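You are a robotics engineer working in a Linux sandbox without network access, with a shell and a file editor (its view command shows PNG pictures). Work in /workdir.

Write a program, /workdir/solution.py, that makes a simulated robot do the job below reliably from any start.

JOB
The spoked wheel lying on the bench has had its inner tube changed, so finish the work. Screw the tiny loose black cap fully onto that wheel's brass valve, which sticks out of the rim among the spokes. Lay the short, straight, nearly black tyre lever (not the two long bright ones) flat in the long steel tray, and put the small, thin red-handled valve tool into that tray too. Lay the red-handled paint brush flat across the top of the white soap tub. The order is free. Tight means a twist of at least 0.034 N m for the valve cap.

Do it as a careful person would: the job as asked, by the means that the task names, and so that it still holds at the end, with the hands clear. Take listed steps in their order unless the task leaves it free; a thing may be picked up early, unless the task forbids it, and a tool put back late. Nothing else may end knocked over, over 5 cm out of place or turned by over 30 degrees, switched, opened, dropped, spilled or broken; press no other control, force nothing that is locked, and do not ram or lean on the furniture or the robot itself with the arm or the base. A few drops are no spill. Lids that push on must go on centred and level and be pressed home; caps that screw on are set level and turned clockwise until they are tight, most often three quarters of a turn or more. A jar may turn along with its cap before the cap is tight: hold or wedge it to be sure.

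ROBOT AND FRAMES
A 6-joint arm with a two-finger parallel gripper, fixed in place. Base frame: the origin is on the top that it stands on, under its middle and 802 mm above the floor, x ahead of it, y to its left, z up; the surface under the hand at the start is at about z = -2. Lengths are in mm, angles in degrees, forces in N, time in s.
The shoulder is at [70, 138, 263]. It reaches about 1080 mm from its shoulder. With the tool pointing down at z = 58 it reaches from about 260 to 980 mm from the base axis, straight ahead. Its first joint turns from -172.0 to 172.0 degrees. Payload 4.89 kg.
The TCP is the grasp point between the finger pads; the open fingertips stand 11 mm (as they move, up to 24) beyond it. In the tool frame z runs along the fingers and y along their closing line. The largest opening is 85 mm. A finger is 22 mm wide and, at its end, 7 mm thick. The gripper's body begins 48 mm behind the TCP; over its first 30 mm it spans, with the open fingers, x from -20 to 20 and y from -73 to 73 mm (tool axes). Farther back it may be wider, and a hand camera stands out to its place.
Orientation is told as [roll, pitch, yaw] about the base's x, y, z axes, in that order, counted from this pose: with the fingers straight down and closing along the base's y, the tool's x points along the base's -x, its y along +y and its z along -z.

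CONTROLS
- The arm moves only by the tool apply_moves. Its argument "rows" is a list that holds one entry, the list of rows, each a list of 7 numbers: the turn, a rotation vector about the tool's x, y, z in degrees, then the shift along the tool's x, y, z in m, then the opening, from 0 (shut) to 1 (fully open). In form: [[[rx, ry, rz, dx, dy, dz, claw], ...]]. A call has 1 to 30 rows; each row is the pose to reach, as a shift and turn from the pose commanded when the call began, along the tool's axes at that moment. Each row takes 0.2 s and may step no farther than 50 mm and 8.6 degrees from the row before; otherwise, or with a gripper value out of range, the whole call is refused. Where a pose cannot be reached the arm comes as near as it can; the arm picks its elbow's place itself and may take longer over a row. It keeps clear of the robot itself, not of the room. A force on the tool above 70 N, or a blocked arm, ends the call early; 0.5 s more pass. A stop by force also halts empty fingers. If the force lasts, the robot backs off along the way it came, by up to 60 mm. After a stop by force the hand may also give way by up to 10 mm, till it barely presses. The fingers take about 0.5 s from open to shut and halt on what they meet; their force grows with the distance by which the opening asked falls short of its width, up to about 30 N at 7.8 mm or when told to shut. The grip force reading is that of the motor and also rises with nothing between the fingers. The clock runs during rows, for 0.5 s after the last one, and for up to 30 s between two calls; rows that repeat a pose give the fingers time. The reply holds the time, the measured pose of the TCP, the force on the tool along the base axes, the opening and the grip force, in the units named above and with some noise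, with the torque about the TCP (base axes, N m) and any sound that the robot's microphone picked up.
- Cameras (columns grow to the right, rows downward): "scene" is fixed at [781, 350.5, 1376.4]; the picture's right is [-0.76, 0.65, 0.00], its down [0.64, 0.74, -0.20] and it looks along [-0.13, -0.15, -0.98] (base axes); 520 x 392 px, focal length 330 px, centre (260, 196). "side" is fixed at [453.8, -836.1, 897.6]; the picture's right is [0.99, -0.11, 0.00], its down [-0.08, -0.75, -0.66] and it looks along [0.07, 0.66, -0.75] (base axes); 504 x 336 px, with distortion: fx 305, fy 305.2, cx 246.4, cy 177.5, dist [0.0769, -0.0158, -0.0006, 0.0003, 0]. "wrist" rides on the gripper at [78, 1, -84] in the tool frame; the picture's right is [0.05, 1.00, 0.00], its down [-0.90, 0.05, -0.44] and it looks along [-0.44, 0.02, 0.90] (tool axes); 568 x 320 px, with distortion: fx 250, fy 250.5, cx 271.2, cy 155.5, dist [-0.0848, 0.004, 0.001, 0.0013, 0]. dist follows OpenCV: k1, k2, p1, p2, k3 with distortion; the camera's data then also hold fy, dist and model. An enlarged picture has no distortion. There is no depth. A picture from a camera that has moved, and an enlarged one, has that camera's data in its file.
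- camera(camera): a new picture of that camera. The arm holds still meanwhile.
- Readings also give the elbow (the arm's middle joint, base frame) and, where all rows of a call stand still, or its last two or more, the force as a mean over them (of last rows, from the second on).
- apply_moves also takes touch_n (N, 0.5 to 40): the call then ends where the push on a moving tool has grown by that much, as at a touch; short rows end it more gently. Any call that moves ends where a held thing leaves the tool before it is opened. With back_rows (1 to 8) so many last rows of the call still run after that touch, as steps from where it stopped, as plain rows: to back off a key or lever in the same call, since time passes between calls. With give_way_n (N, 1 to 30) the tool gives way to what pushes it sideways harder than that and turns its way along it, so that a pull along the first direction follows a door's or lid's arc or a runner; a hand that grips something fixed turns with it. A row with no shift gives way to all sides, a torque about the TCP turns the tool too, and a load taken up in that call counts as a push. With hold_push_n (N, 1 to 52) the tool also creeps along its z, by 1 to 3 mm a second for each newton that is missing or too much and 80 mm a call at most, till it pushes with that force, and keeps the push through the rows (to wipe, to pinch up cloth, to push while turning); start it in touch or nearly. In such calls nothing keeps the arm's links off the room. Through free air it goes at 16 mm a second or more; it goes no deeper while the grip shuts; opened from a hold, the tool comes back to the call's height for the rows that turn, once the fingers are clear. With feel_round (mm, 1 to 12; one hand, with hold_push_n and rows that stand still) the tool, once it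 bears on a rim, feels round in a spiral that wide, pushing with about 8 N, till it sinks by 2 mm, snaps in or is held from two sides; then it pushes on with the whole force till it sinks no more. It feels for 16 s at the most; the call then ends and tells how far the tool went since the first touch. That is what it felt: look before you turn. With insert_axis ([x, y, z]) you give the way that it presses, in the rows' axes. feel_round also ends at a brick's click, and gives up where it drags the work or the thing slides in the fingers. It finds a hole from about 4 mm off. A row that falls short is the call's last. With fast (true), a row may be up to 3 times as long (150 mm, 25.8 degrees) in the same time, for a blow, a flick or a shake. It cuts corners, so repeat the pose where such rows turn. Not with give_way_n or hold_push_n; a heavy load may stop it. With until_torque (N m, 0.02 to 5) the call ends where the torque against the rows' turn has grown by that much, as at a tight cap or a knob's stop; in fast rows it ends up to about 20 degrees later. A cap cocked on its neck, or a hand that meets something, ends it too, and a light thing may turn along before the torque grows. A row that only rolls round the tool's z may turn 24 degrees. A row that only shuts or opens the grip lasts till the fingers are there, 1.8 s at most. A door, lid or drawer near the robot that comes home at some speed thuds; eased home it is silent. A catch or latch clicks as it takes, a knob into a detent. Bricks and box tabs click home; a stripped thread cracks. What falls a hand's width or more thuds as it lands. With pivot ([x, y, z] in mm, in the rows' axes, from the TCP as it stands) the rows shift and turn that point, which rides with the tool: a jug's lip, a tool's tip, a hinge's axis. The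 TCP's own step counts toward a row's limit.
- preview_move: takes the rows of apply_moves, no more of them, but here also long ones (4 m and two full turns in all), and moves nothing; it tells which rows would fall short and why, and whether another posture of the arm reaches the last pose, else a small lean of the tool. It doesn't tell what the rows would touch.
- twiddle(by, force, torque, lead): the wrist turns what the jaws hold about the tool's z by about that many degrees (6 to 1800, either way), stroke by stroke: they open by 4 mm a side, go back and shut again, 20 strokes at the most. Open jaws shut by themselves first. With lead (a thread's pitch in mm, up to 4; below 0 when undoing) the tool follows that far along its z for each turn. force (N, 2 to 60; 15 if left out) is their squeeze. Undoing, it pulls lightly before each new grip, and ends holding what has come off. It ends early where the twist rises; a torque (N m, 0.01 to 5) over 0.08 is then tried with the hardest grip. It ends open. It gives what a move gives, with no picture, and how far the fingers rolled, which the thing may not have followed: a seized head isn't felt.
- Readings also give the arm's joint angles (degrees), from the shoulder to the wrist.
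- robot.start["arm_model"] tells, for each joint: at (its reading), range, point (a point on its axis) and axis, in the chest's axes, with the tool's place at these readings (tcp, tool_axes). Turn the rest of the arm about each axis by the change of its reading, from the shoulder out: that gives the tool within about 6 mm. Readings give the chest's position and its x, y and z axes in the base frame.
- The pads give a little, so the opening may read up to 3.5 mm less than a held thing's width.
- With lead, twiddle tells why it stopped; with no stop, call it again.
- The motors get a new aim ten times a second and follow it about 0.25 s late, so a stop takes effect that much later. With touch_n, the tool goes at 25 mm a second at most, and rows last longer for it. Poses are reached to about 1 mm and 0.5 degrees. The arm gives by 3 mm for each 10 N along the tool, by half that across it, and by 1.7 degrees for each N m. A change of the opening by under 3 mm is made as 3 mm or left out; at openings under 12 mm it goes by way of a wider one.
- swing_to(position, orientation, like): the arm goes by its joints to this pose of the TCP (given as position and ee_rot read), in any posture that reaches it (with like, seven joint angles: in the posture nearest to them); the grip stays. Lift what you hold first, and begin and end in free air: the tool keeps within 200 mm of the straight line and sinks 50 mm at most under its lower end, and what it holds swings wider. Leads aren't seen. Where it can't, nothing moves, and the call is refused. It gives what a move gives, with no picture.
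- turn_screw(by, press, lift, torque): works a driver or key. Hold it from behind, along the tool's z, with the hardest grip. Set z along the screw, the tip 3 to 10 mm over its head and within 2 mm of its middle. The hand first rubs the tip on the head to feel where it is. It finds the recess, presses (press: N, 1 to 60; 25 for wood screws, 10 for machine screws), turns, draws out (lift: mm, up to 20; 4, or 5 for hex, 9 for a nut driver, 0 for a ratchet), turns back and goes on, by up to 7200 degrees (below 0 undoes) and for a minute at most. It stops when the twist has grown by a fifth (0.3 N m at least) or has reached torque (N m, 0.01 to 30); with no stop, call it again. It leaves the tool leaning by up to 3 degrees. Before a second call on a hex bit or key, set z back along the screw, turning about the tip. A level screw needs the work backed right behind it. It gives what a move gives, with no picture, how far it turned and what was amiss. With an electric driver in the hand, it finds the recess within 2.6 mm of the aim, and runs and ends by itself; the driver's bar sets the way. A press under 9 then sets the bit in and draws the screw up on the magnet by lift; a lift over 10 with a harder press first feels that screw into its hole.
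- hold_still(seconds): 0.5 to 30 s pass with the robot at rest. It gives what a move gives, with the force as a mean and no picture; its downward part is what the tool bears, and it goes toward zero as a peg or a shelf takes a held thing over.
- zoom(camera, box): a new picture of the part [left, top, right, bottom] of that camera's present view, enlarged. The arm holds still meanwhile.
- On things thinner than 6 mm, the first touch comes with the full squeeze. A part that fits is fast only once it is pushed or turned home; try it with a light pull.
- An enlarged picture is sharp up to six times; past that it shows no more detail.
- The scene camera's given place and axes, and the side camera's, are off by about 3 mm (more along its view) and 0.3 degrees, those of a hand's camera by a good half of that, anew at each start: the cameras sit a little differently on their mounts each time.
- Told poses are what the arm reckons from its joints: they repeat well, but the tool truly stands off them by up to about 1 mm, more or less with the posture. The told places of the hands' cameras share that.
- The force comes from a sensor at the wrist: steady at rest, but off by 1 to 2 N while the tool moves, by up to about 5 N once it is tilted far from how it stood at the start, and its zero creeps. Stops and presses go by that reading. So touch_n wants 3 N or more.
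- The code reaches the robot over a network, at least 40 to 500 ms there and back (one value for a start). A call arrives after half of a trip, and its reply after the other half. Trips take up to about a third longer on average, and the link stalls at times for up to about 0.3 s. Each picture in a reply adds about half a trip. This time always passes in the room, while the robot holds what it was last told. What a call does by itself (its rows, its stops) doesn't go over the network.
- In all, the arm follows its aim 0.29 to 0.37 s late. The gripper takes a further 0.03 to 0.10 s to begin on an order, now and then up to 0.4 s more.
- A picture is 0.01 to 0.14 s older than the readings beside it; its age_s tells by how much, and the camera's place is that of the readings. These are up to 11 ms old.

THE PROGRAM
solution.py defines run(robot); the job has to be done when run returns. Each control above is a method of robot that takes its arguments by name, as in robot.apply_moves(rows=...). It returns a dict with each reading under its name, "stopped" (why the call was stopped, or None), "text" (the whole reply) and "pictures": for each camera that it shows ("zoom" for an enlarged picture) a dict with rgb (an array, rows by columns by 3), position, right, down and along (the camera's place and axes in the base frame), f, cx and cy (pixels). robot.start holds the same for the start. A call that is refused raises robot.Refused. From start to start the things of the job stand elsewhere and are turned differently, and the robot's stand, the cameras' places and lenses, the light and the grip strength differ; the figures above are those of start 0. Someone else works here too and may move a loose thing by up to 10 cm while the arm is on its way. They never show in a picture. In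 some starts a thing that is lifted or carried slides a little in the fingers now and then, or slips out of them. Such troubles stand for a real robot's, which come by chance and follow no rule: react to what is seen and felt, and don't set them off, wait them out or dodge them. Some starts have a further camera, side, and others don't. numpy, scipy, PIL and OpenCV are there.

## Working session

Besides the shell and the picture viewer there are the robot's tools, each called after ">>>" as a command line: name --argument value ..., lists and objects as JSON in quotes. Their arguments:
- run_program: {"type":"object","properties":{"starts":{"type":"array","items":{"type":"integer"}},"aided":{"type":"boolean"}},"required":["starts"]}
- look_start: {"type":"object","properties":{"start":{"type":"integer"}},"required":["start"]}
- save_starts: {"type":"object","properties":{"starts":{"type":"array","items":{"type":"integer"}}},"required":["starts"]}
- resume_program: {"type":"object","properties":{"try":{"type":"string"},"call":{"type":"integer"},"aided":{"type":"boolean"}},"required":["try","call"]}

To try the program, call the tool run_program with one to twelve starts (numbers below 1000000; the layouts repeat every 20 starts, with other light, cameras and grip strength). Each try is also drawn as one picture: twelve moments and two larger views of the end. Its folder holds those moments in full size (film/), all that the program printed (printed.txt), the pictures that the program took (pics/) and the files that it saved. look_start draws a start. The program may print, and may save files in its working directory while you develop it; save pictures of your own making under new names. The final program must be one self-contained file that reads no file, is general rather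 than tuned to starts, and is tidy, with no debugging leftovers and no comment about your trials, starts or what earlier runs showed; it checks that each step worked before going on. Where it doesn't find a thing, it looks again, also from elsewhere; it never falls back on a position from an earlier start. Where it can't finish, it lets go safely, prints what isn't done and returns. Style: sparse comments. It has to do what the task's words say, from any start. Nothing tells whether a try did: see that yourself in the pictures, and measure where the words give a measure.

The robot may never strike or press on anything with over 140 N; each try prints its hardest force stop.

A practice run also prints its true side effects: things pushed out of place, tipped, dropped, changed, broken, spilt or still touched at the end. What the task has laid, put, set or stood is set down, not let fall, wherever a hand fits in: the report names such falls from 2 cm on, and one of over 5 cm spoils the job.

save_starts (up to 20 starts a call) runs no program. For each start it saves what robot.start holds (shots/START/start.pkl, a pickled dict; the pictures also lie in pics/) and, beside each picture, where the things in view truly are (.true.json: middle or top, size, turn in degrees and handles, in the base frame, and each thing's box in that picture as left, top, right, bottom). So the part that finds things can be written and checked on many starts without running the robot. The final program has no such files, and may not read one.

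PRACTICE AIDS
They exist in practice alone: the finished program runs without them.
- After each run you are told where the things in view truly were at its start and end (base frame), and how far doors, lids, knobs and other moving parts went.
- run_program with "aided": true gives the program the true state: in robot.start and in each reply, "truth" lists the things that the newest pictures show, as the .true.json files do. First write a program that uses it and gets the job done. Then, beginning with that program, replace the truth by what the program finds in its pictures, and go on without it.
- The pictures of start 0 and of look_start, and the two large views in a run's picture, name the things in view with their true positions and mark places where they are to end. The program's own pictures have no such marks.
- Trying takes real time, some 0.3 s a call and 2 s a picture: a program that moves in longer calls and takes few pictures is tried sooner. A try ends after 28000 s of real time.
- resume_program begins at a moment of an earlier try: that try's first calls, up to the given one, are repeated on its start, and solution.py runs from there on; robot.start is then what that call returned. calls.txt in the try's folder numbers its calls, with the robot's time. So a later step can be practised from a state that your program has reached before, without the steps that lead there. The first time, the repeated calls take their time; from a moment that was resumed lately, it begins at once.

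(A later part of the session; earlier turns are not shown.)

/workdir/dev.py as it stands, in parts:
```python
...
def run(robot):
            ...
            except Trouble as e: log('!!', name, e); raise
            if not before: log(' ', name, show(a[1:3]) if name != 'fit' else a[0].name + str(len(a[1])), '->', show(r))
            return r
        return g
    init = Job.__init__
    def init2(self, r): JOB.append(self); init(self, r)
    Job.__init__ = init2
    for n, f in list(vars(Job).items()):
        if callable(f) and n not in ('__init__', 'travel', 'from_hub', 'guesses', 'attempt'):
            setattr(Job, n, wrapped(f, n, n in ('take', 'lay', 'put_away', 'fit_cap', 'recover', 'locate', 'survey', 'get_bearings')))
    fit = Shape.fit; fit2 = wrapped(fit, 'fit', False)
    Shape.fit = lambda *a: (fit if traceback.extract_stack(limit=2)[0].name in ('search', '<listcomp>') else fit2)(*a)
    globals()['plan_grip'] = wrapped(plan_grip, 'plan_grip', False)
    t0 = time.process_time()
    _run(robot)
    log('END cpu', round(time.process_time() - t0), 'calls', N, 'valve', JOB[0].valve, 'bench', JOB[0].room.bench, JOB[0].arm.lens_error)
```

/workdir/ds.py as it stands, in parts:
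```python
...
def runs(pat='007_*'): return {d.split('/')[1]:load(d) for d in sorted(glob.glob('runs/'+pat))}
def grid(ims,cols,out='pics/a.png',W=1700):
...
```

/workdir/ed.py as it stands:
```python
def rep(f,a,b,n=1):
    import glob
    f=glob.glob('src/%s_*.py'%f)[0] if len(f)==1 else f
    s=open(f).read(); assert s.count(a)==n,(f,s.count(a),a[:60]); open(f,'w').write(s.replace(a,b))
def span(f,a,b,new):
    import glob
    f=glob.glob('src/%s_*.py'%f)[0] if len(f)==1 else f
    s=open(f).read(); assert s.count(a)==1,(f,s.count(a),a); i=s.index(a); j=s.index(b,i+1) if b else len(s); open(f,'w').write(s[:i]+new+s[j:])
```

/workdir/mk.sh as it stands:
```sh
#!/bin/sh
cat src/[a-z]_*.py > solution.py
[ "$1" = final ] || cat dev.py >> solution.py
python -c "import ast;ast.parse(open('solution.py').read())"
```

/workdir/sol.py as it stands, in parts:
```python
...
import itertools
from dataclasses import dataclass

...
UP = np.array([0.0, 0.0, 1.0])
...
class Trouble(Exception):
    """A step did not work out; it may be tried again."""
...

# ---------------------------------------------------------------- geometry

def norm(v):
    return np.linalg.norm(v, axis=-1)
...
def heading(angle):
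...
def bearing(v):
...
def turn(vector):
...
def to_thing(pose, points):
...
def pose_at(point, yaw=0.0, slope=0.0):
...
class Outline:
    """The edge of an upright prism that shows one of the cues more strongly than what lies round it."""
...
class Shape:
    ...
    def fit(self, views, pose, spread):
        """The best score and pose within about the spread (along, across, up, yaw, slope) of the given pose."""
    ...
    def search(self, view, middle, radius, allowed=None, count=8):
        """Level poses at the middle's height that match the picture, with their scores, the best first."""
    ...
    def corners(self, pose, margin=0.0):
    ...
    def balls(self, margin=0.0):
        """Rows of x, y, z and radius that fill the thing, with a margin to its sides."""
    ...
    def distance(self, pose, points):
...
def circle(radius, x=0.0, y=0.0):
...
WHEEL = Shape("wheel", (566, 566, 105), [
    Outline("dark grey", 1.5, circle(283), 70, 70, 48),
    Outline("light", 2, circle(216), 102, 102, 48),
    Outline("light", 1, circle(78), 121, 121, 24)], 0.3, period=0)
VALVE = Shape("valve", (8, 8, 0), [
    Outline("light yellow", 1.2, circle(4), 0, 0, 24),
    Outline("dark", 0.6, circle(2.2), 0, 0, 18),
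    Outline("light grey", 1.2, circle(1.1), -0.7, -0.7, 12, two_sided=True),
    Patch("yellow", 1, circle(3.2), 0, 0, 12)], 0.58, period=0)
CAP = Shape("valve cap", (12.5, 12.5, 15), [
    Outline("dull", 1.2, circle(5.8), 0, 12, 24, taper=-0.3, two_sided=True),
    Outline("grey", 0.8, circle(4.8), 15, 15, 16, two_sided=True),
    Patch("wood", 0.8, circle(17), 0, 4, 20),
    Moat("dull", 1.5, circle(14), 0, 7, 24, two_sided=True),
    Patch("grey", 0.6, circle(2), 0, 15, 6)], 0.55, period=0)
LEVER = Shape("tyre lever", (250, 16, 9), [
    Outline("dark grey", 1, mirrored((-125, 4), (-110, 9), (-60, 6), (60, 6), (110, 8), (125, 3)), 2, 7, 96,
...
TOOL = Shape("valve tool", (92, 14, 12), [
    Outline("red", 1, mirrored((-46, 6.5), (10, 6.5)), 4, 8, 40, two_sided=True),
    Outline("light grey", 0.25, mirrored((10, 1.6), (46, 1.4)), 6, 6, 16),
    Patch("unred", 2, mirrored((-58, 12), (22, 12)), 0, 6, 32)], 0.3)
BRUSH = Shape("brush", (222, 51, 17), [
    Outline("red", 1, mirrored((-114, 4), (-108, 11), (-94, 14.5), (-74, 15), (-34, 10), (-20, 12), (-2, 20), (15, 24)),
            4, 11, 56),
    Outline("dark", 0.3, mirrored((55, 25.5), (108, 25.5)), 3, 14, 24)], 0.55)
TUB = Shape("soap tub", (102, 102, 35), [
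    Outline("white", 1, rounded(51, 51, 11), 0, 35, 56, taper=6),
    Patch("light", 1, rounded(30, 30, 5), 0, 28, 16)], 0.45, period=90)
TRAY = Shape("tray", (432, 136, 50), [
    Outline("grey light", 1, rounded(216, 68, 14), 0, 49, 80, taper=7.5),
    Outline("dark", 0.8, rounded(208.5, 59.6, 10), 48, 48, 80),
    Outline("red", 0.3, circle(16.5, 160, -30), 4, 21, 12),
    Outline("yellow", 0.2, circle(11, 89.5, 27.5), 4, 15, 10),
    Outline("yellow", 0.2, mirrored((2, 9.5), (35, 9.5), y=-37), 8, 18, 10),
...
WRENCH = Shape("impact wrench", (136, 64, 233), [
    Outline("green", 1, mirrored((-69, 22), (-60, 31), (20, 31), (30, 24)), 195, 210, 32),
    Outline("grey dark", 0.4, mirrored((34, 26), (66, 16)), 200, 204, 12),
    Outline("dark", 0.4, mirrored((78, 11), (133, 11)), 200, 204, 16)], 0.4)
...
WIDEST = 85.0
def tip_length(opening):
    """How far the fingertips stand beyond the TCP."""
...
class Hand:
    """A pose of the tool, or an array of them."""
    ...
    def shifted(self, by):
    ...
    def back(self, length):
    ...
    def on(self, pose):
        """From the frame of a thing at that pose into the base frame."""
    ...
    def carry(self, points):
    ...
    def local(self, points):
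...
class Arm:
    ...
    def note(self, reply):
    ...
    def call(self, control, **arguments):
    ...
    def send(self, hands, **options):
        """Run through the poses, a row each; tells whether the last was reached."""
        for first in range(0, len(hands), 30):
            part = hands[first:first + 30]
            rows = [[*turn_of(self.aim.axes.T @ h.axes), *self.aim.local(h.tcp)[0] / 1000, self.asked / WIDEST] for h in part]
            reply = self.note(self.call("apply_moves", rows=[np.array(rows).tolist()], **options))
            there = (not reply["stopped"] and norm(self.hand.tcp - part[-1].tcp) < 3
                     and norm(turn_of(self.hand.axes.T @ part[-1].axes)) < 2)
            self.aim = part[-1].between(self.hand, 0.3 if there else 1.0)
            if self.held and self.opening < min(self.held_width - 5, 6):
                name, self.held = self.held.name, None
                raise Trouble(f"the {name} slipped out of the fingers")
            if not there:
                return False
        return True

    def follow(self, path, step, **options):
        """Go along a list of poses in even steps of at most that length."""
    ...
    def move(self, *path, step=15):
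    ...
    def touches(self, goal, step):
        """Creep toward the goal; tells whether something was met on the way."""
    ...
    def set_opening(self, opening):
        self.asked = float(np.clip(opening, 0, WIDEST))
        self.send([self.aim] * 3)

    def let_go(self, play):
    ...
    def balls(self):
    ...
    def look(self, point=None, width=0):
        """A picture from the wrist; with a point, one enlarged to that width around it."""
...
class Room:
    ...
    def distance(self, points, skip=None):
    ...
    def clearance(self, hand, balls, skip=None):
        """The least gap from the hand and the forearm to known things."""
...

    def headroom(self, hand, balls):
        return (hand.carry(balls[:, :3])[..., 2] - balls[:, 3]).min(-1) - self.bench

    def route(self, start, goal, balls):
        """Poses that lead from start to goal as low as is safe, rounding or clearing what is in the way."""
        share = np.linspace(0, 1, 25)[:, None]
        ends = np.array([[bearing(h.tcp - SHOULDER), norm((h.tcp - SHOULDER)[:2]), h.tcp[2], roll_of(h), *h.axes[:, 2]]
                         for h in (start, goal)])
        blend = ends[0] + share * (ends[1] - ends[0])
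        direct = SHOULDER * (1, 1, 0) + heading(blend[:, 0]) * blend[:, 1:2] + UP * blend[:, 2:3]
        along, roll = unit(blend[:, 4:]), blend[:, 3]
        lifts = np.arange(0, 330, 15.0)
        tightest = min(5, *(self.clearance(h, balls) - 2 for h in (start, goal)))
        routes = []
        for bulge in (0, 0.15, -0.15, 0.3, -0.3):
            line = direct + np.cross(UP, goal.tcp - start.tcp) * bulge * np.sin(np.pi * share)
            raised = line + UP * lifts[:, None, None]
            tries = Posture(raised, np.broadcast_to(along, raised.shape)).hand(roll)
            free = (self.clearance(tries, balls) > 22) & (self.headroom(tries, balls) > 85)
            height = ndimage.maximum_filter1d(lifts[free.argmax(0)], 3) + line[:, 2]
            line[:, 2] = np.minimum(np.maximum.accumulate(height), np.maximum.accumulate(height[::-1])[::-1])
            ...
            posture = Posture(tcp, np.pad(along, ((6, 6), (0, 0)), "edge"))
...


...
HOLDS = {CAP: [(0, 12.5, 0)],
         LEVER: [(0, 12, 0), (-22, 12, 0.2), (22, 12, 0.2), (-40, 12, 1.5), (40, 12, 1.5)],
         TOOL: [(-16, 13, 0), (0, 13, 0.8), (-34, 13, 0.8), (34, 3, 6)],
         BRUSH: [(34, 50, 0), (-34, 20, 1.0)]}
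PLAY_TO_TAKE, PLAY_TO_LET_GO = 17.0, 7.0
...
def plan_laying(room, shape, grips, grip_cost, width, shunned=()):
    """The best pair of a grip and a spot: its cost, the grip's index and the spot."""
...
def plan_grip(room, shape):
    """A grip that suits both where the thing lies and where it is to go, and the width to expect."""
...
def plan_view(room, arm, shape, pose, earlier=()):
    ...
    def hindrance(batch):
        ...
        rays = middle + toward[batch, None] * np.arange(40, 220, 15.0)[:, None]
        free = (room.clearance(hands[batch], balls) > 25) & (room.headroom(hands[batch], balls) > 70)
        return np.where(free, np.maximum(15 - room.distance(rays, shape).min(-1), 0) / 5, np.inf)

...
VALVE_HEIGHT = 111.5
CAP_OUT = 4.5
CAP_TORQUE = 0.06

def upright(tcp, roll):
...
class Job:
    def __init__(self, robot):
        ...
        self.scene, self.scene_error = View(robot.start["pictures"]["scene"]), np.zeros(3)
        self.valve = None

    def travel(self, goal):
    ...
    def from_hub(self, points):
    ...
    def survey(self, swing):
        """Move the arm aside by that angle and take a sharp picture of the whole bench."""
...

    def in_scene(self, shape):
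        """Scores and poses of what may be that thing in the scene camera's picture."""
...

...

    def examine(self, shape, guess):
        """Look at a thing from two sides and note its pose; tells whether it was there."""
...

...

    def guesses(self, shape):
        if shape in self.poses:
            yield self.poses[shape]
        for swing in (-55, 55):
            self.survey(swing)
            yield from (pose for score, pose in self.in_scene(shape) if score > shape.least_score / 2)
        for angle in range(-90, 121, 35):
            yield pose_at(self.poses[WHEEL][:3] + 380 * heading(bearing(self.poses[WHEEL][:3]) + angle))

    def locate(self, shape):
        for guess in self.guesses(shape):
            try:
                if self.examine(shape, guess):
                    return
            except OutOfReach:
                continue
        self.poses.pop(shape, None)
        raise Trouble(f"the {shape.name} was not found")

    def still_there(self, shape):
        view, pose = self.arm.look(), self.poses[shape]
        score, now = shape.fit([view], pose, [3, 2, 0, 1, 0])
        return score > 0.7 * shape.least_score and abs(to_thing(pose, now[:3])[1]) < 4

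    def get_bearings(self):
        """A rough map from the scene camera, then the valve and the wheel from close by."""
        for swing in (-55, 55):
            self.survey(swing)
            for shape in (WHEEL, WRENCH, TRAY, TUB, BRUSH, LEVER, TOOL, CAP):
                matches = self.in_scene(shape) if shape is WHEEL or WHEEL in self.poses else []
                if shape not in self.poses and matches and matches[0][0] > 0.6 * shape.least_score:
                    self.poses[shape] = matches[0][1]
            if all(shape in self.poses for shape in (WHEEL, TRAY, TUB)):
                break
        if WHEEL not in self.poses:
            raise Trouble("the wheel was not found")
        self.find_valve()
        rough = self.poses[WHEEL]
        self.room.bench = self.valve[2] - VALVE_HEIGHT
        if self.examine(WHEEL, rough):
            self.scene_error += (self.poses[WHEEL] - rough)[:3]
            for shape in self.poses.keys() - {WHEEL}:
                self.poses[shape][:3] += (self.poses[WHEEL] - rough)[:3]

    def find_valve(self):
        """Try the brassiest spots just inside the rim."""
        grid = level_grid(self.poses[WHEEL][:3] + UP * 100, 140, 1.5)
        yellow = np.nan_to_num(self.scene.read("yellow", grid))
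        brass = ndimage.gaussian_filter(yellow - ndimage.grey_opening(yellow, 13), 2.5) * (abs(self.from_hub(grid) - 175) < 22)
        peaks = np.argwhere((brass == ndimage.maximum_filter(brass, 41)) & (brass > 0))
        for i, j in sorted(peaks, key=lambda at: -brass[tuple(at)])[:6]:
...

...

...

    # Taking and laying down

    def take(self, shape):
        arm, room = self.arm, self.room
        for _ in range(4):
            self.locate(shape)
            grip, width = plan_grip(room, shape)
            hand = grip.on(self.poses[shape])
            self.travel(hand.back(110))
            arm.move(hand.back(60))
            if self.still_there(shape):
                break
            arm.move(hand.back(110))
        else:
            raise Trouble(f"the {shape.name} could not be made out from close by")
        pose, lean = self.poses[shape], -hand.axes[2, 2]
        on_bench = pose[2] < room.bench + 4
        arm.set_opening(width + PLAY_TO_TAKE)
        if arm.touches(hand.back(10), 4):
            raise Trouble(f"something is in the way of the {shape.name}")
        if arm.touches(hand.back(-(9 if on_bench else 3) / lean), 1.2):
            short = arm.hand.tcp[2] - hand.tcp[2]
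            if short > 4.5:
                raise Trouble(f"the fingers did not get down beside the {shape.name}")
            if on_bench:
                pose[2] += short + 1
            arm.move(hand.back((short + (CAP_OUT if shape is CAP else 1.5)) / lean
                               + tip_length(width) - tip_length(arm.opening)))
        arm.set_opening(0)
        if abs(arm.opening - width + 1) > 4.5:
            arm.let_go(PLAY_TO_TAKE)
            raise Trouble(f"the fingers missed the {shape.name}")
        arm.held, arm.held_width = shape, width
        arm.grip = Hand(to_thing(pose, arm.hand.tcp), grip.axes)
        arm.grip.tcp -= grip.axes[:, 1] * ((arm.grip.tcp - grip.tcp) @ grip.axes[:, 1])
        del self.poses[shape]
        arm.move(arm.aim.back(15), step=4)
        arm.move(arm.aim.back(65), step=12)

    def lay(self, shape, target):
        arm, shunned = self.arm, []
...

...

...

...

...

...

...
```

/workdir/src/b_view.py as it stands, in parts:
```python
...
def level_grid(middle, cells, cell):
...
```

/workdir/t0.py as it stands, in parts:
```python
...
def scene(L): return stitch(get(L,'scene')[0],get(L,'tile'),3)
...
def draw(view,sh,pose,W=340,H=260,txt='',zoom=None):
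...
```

```bash
cd /workdir && cat > s1.py <<'E'
from t0 import *
R=runs(); ims=[]
for k,sh in ((23,TOOL),(24,TOOL),(35,TOOL),(22,CAP),(24,CAP),(28,CAP)):
    L=R['007_start%d'%k]; s=scene(L); T=L[-1][2]
    w=WHEEL.search(s,np.array([550,100,-5.]),750)[0][1]
    f=sh.search(s,np.array([550,100,-5.]),700,lambda p:(norm((p-w[:3])[...,:2])>240)&(abs(norm(p)-720)<440),count=16)
    for a,p in f[:2]: ims.append(draw(s,sh,p,280,220,'%d %.2f %s'%(k,a,p[:2]),zoom=2.5))
grid(ims,6)
E
python s1.py
```

```text
(no output)
```

View /workdir/pics/a.png

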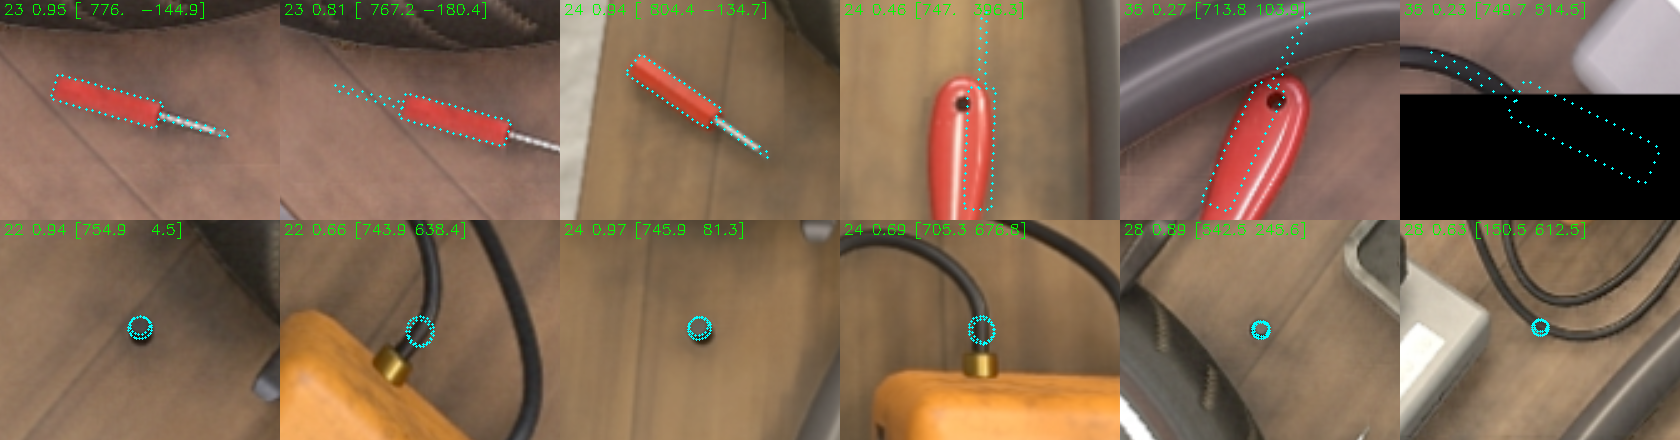

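```bash
cd /workdir && cat > e1.py <<'E'
from ed import *
span('e','    def headroom(','    def route(','''    def headroom(self, hand, balls, skip=None):
        """The hand's height over the bench near known things, and elsewhere over whatever may stand there."""
        points = hand.carry(balls[:, :3])
        unknown = np.ones(points.shape[:-1], bool)
        for shape in self.poses.keys() - {skip, WRENCH}:
            unknown &= norm((points - self.poses[shape][:3])[..., :2]) > shape.size[0] / 2 + 110
        return (points[..., 2] - balls[:, 3] - 115 * unknown).min(-1) - self.bench

''')
rep('e','room.headroom(hands[batch], balls) > 70','room.headroom(hands[batch], balls, shape) > 70')
rep('d','''            if self.held and self.opening < min(self.held_width - 5, 6):
                name, self.held = self.held.name, None
                raise Trouble(f"the {name} slipped out of the fingers")
''','''            if self.held and ("left the tool" in str(reply["stopped"]) or self.opening < min(self.held_width - 5, 6)):
                shape, self.held = self.held, None
                raise Slipped(shape)
''')
rep('a','''

# ---------------------------------------------------------------- geometry''','''

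class Slipped(Trouble):
    def __init__(self, shape):
        super().__init__(f"the {shape.name} slipped out of the fingers")
        self.shape = shape


# ---------------------------------------------------------------- geometry''')
rep('f','        self.valve = None\n','        self.valve = self.taken_from = None\n')
span('f','    def in_scene(','    def examine(','''    def likely(self, shape, points):
        """A weight for places: small parts lie near the wheel, and red on the brush is not the valve tool."""
        weight = np.clip(1.3 - self.from_hub(points) / 1500, 0.7, 1) if shape in (CAP, TOOL) else 1.0
        return weight * (shape is not TOOL or BRUSH not in self.poses or BRUSH.distance(self.poses[BRUSH], points) > 15)

    def in_scene(self, shape):
        """Scores and poses of what may be that thing in the scene camera's picture."""
        middle = np.array([550, 100, self.room.bench])
        if shape not in HOLDS:
            return shape.search(self.scene, middle, 750)[:2]
        matches = shape.search(self.scene, middle, 700, lambda p: (self.from_hub(p) > 240) * self.likely(shape, p), 12)
        matches += shape.search(self.scene, self.poses[WHEEL][:3] + UP * 106, 300, lambda p: self.from_hub(p) < 270, 5)
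        matches = [(score * self.likely(shape, pose[:3]), pose) for score, pose in matches if 220 < norm(pose[:2]) < 1200]
        return sorted(matches, key=lambda match: -match[0])[:3]

    def sight(self, shape, view, guess):
        """The pose of a thing near the guess in one picture, or None."""
        heights = [guess[2]] + ([self.room.bench + h for h in (0, 35, 70, 105)] if shape in HOLDS else [])
        best = shape.least_score, None
        for height in heights:
            matches = shape.search(view, np.array([*guess[:2], height]), 135, lambda p: self.likely(shape, p), 5)
            best = max([best, *matches], key=lambda match: match[0])
            if best[0] > shape.least_score + 0.15:
                break
        return best[1]

''')
span('f','    def guesses(','    def get_bearings(','''    def guesses(self, shape):
        if shape in self.poses:
            yield self.poses.pop(shape) if shape in HOLDS else self.poses[shape]
        for swing in (-55, 55):
            self.survey(swing)
            yield from (pose for score, pose in self.in_scene(shape) if score > 0.7 * shape.least_score)
        for angle in (0, 30, -30, 60, -60, 90, 120, -90):
            yield pose_at(self.poses[WHEEL][:3] + 360 * heading(bearing(self.poses[WHEEL][:3]) + angle))

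    def locate(self, shape):
        for guess in self.guesses(shape):
            with suppress(OutOfReach):
                if self.examine(shape, guess):
                    return
        raise Trouble(f"the {shape.name} was not found")

    def still_there(self, shape, tolerance):
        view, pose = self.arm.look(), self.poses[shape]
        nearby = pose + np.pad(level_grid(np.zeros(3), 4, tolerance / 4).reshape(-1, 3), ((0, 0), (0, 2)))
        return shape.score([view], nearby).max() > 0.7 * shape.least_score

''')
rep('a','from dataclasses','from contextlib import suppress\nfrom dataclasses')
span('f','    # Taking and laying down',None,'''    # Taking and laying down

    def approach(self, shape):
        """Bring the hand close over a thing; gives the grip and the width to expect."""
        for _ in range(4):
            self.arm.set_opening(WIDEST)
            self.locate(shape)
            grip, width = plan_grip(self.room, shape)
            hand = grip.on(self.poses[shape])
            self.travel(hand.back(110))
            self.arm.set_opening(width + PLAY_TO_TAKE)
            self.arm.move(hand.back(45))
            if self.still_there(shape, 3):
                return grip, width
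            self.arm.move(hand.back(110))
        raise Trouble(f"the {shape.name} could not be made out from close by")

    def take(self, shape):
        arm = self.arm
        grip, width = self.approach(shape)
        pose = self.poses[shape]
        hand, on_bench = grip.on(pose), pose[2] < self.room.bench + 4
        lean = -hand.axes[2, 2]
        if arm.touches(hand.back(10), 4):
            raise Trouble(f"something is in the way of the {shape.name}")
        if arm.touches(hand.back(-(9 if on_bench else 3) / lean), 1.2):
            short = arm.hand.tcp[2] - hand.tcp[2]
            if short > 4.5:
                raise Trouble(f"the fingers did not get down beside the {shape.name}")
            if on_bench:
                pose[2] += short + 1 + tip_length(width) - tip_length(arm.opening)
            if shape is CAP:
                pose[:] = CAP.fit([arm.look(pose[:3] + UP * 7, 60)], pose, [1.5, 1.5, 0, 0, 0])[1]
                arm.move(grip.on(pose).back(CAP_OUT))
            else:
                arm.move(hand.back((short + 1.5) / lean + tip_length(width) - tip_length(arm.opening)))
        arm.set_opening(0)
        if abs(arm.opening - width + 1) > 4.5:
            arm.let_go(PLAY_TO_TAKE)
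            raise Trouble(f"the fingers missed the {shape.name}")
        arm.held, arm.held_width = shape, width
        arm.grip = Hand(to_thing(pose, arm.hand.tcp), grip.axes)
        arm.grip.tcp -= grip.axes[:, 1] * ((arm.grip.tcp - grip.tcp) @ grip.axes[:, 1])
        self.taken_from = self.poses.pop(shape)
        if on_bench:
            self.draw_from_under_tyre()
        arm.move(arm.aim.back(15), step=4)
        arm.move(arm.aim.back(65), step=12)

    def draw_from_under_tyre(self):
        arm, wheel = self.arm, self.poses[WHEEL]
        depth = WHEEL.size[0] / 2 + 5 - self.from_hub(arm.held.corners(self.taken_from)).min()
        if depth > 0:
            raised = arm.aim.shifted(UP * 4)
            arm.move(raised, raised.shifted(depth * heading(bearing(raised.tcp - wheel[:3]))), step=4)

    def lower(self, hand, way=-UP):
        """Come down on a pose till something is touched; gives by how much the hand stays short of it."""
        if not self.arm.touches(hand.shifted(-14 * way), 5):
            self.arm.touches(hand.shifted(14 * way), 1.2)
        return (hand.tcp - self.arm.hand.tcp) @ way

    def release(self, pose):
        arm = self.arm
        self.poses[arm.held] = pose
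        arm.let_go(PLAY_TO_LET_GO + 1)
        arm.move(arm.aim.shifted(UP * 20), step=4)
        arm.move(arm.aim.shifted(UP * 60))
        arm.set_opening(WIDEST)

    def lay(self, shape, target):
        arm, shunned = self.arm, []
        self.locate(target)
        for _ in range(6):
            spot = plan_laying(self.room, shape, arm.grip[None], np.zeros(1), arm.held_width, shunned)[2]
            if spot is None:
                raise Trouble(f"the {target.name} is out of reach with this grip")
            hand = arm.grip.on(spot)
            self.travel(hand.shifted(UP * 80))
            if not self.still_there(target, 6):
                self.locate(target)
            elif -12 < self.lower(hand) < (12 if target is TRAY else 7) + 3 * len(shunned):
                return self.release(spot)
            else:
                shunned.append(spot)
                arm.move(hand.shifted(UP * 80))
                self.locate(target)
        raise Trouble(f"the {shape.name} found no rest at the {target.name}")

    def lies_right(self, shape, target):
        pose = self.poses[shape]
        middle, ends = to_thing(self.poses[target], pose[:3]), to_thing(self.poses[target], shape.corners(pose))
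        if target is TUB:
            return norm(middle[:2]) < 28 and abs(middle[2] - 35) < 10 and abs(pose[4]) < 8
        return (np.abs(ends) < (216, 66, 55)).all() and (shape is TOOL or abs(pose[4]) < 7)

    def put_away(self, shape, target):
        if target not in self.poses:
            self.locate(target)
        self.take(shape)
        self.lay(shape, target)
        self.locate(shape)
        if not self.lies_right(shape, target):
            raise Trouble(f"the {shape.name} does not lie as it should")

    # The cap

    def over_valve(self):
        """Hold the cap over the valve, and make sure by a close look that the valve is under it."""
        arm = self.arm
        for _ in range(3):
            self.travel(upright(self.valve + UP * (arm.grip.tcp[2] + 35), 0))
            matches = VALVE.search(arm.look(self.valve, 64), self.valve, 12, count=3)
            if matches and matches[0][0] > 0.85 * VALVE.least_score:
                self.valve = matches[0][1][:3]
                return
            self.find_wheel()
        raise Trouble("the valve could not be made out from close by")

    def seat_cap(self):
        """Set the cap on the valve's mouth and feel round till it sinks over it; gives its height under the TCP."""
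        arm = self.arm
        centred = upright(self.valve, 0)
        seat = centred.shifted(-centred.axes @ arm.grip.local(np.zeros(3))[0])
        if not arm.touches(seat.back(8), 4):
            arm.touches(seat.back(-8), 1)
        arm.look(self.valve, 64)
        if -3 < arm.hand.tcp[2] - seat.tcp[2] < 8:
            arm.send([arm.aim] * 5, hold_push_n=6, feel_round=4)
        sunk = seat.tcp[2] - arm.hand.tcp[2]
        arm.look(self.valve, 64)
        if not 2 < sunk < 7.5:
            raise Trouble("the cap did not sink over the valve")
        arm.send([Hand(arm.aim.tcp, arm.aim.axes @ turn(UP * angle)) for angle in range(8, 65, 8)], hold_push_n=4)
        arm.let_go(8)
        arm.move(Hand(np.r_[self.valve[:2], arm.hand.tcp[2]], arm.aim.axes))

    def tighten_cap(self):
        arm = self.arm
        for _ in range(4):
            reply = arm.note(arm.call("twiddle", by=1080, force=20, torque=CAP_TORQUE, lead=CAP_PITCH))
            arm.aim, arm.asked = arm.hand, arm.opening
            if abs(reply["fingers rolled"]) < 20:
                return
        raise Trouble("the cap did not get tight")

    def cap_is_home(self):
        arm, views = self.arm, []
        arm.move(arm.aim.back(40), step=8)
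        arm.set_opening(WIDEST)
        for roll in (-70, 70):
            self.travel(upright(self.valve + UP * 65, roll))
            views.append(arm.look(self.valve, 64))
        home = pose_at(self.valve - UP * CAP_DEPTH)
        score, pose = CAP_ON_VALVE.fit(views, home, [1.5, 1.5, 1.5, 0, 0])
        return score > CAP_ON_VALVE.least_score and norm((pose - home)[:3]) < 1.5

    def fit_cap(self):
        self.take(CAP)
        self.over_valve()
        self.seat_cap()
        self.tighten_cap()
        self.cap_is_home()

    # The whole

    def recover(self):
        """Put back what is in the hand, and get clear."""
        arm = self.arm
        if self.room.clearance(arm.hand, arm.balls()) < 30 or arm.hand.tcp[2] < 110:
            arm.follow([arm.aim.back(70)], 8)
        if arm.held:
            hand = arm.grip.on(self.taken_from)
            self.travel(hand.back(80))
            self.lower(hand, hand.axes[:, 2])
            self.release(self.taken_from)

    def attempt(self, step, *arguments):
        for _ in range(4):
            try:
                step(*arguments)
                return True
            except Trouble as trouble:
                print(f"Trouble: {trouble}.")
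                if isinstance(trouble, Slipped):
                    self.poses[trouble.shape] = pose_at((*self.arm.hand.tcp[:2], self.room.bench))
            with suppress(Trouble):
                self.recover()
        return False


def run(robot):
    job = Job(robot)
    if job.attempt(job.get_bearings):
        job.attempt(job.put_away, LEVER, TRAY)
        job.attempt(job.fit_cap)
        job.attempt(job.put_away, TOOL, TRAY)
        job.attempt(job.put_away, BRUSH, TUB)
        job.survey(-55)
''')
span('f','    def get_bearings(','    def find_valve(','''    def get_bearings(self):
        """A rough map from the scene camera, set right by where the wheel proves to be."""
        for swing in (-55, 55):
            self.survey(swing)
            for shape in (WHEEL, WRENCH, TRAY, TUB, BRUSH, LEVER, TOOL, CAP):
                matches = self.in_scene(shape) if shape is WHEEL or WHEEL in self.poses else []
                if shape not in self.poses and matches and matches[0][0] > 0.8 * shape.least_score:
                    self.poses[shape] = matches[0][1]
            if all(shape in self.poses for shape in (WHEEL, TRAY, TUB)):
                break
        if WHEEL not in self.poses:
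            raise Trouble("the wheel was not found")
        self.find_valve()
        rough = self.poses[WHEEL]
        self.room.bench = self.valve[2] - VALVE_HEIGHT
        if self.examine(WHEEL, rough):
            self.scene_error += (self.poses[WHEEL] - rough)[:3]
            for shape in self.poses.keys() - {WHEEL}:
                self.poses[shape][:3] += (self.poses[WHEEL] - rough)[:3]

    def find_wheel(self):
        self.locate(WHEEL)
        self.survey(55)
        self.find_valve()

''')
rep('f','CAP_OUT = 4.5\n','CAP_OUT = 3.5\nCAP_DEPTH = 6.6\nCAP_PITCH = 0.8\n')
rep('c','LEVER = Shape(','''CAP_ON_VALVE = Shape("valve cap", (12.5, 12.5, 15), [
    Outline("dark grey", 1.2, circle(6.2), 0, 12, 24)], 0.45, period=0)
LEVER = Shape(''')
rep('d','''        self.asked = float(np.clip(opening, 0, WIDEST))
        self.send([self.aim] * 3)
''','''        if opening != self.asked:
            self.asked = float(np.clip(opening, 0, WIDEST))
            self.send([self.aim] * 3)
''')
rep('dev.py',"'guesses', 'attempt')","'guesses', 'attempt', 'likely')")
E
python e1.py; ./mk.sh; (python p1.py 0 & python p1.py 1; wait) | sort -n | cut -c1-330
```

```text
 0 | ever u-17 p30 r0 q-78 c23 s99 >[-62, 24, 10] y0 q-40 c-3 s28 | tool u-11 p30 r-6 q18 c13 s94 >[-66, -5, 10] y0 q138 c12 s22 | rush u34 p0 r0 q-40 c99 s99 > y0 q77 c22 s76  0.1s
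 1 | ever u-36 p22 r0 q-78 c30 s99 >[-62, 24, 10] y0 q-53 c-0 s30 |  cap u0 p0 r0 q106 c11 s99| tool u-4 p-22 r6 q-3 c69 s91 >[-98, -5, 10] y-180 q126 c8 s25 | rush u37 p15 r0 q-25 c99 s99 > y-165 q22 c21 s48  0.1s
 2 | ever u-19 p15 r0 q-66 c20 s99 >[-62, 24, 10] y0 q-62 c1 s43 |  cap u0 p0 r0 q115 c4 s99| tool u-1 p-7 r7 q-14 c39 s71 >[-98, -8, 10] y-180 q118 c10 s31 | rush u32 p-7 r0 q-34 c99 s59 > y0 q145 c23 s85  0.1s
 3 | ever u1 p7 r0 q-64 c9 s99 >[-62, 24, 10] y0 q-45 c2 s35 |  cap u0 p0 r0 q112 c0 s99| tool u-3 p-15 r13 q88 c5 s99 >[-98, -8, 10] y-180 q-48 c12 s99 | rush u27 p-30 r0 q-161 c99 s36 > y-180 q13 c22 s99  0.1s
 4 | ever u3 p15 r0 q-62 c11 s99 >[62, 24, 16] y-180 q-45 c7 s36 |  cap u0 p0 r0 q13 c7 s99| tool u-3 p-15 r7 q61 c6 s99 >[38, -3, 14] y-10 q-32 c4 s48 | rush u37 p15 r0 q-22 c99 s46 > y0 q-1 c23 s91  0.1s
 5 | ever u-21 p7 r0 q-64 c21 s99 >[-62, 24, 10] y0 q-36 c2 s51 | tool u-17 p-7 r0 q34 c5 s99 >[-98, -5, 10] y-180 q-38 c10 s35 | rush u37 p15 r0 q-29 c99 s52 > y0 q-46 c23 s99  0.1s
 6 | ever u3 p15 r0 q-63 c11 s99 >[-62, 24, 10] y0 q-42 c1 s37 |  cap u0 p0 r0 q108 c10 s99| tool u-19 p-15 r0 q-5 c21 s99 >[-98, -5, 10] y-180 q136 c10 s37 | rush u34 p0 r0 q-67 c99 s99 > y90 q-16 c22 s99  0.1s
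 7 | ever u19 p-15 r0 q-47 c10 s99 >[-62, 24, 10] y-180 q98 c1 s28 |  cap u0 p0 r0 q38 c10 s99| tool u-20 p-22 r6 q58 c19 s99 >[-98, -5, 10] y-180 q-83 c13 s35 | rush u39 p22 r0 q-29 c99 s48 > y-180 q-18 c7 s99  0.1s
 8 | ever u1 p7 r0 q85 c11 s99 >[-62, 24, 10] y-180 q-55 c2 s99 |  cap u0 p0 r0 q97 c6 s99| tool u-21 p-30 r0 q-74 c8 s99 >[-66, -5, 10] y0 q-48 c10 s99 | rush u32 p-7 r0 q104 c70 s99 > y0 q-44 c12 s99  0.1s
 9 | ever u-18 p22 r0 q-78 c24 s99 >[-62, 24, 10] y0 q-60 c-0 s21 | tool u-12 p22 r-6 q-43 c69 s76 >[-66, -8, 10] y-10 q130 c11 s25 | rush u36 p7 r0 q-38 c99 s99 > y-90 q-32 c23 s48  0.1s
10 | ever u1 p7 r0 q-79 c10 s99 >[-62, 24, 10] y0 q-47 c2 s53 | tool u-15 p7 r0 q89 c60 s99 >[-66, -5, 10] y0 q-50 c10 s50 | rush u34 p0 r0 q-43 c99 s99 > y90 q-10 c22 s99  0.1s
11 | ever u-19 p15 r0 q-61 c22 s99 >[-62, 24, 10] y0 q-48 c1 s47 |  cap u0 p0 r0 q22 c5 s99| tool u-20 p-22 r0 q-78 c13 s99 >[-98, -5, 10] y-180 q-49 c10 s48 | rush u29 p-22 r0 q-10 c88 s38 > y-150 q71 c23 s86  0.1s
12 | ever u-21 p7 r0 q-60 c20 s99 >[-62, 24, 10] y0 q-36 c2 s40 | tool u-17 p-7 r7 q34 c12 s99 >[-98, -8, 10] y-180 q-37 c14 s37 | rush u37 p15 r0 q-27 c99 s25 > y0 q-37 c23 s99  0.1s
13 | ever u3 p15 r0 q-61 c13 s99 >[62, 24, 16] y-180 q-38 c7 s37 |  cap u0 p0 r0 q112 c12 s99| tool u-13 p15 r0 q95 c22 s99 >[100, -8, 4] y-180 q-39 c4 s99 | rush u34 p0 r0 q-57 c76 s99 > y-180 q81 c22 s99  0.1s
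14 | ever u1 p7 r0 q-64 c8 s99 >[-62, 24, 10] y0 q-42 c2 s80 | tool u-17 p-7 r0 q21 c8 s99 >[-98, -5, 10] y-180 q-44 c10 s81 | rush u36 p7 r0 q-28 c99 s66 > y0 q-45 c23 s99  0.1s
15 | ever u-21 p7 r0 q-66 c22 s99 >[62, 24, 16] y-180 q-55 c8 s49 |  cap u0 p0 r0 q97 c8 s99| tool u29 p-30 r0 q117 c6 s99 >[38, 0, 14] y0 q-55 c8 s99 | rush u34 p0 r0 q-57 c99 s99 > y-90 q-37 c19 s99  0.1s
16 | ever u-19 p15 r0 q-67 c22 s99 >[-62, 24, 10] y0 q-50 c1 s41 | tool u-19 p-15 r7 q-9 c8 s99 >[-98, -8, 10] y-180 q-51 c13 s37 | rush u36 p7 r0 q-37 c99 s85 > y-180 q24 c23 s51  0.1s
17 | ever u0 p0 r0 q-63 c7 s99 >[31, 24, 16] y-180 q-53 c7 s57 |  cap u0 p0 r0 q163 c1 s99| tool u-19 p-15 r-7 q-47 c6 s34 >[-66, -11, 10] y-10 q-39 c9 s33 | rush u34 p0 r0 q-15 c91 s99 > y-90 q-1 c22 s99  0.1s
18 | ever u-18 p22 r0 q-72 c22 s99 >[-62, 24, 10] y0 q-44 c-0 s23 |  cap u0 p0 r0 q108 c5 s99| tool u-11 p30 r0 q27 c16 s99 >[-66, -11, 10] y-10 q-35 c7 s30 | rush u34 p0 r0 q-32 c99 s99 > y-180 q-39 c22 s83  0.1s
19 | ever u-21 p7 r0 q-59 c22 s99 >[-62, 24, 10] y0 q-37 c2 s44 | tool u-17 p-7 r7 q-31 c33 s75 >[-98, -8, 10] y-180 q143 c14 s41 | rush u34 p0 r0 q-55 c99 s99 > y-90 q76 c22 s99  0.1s
```

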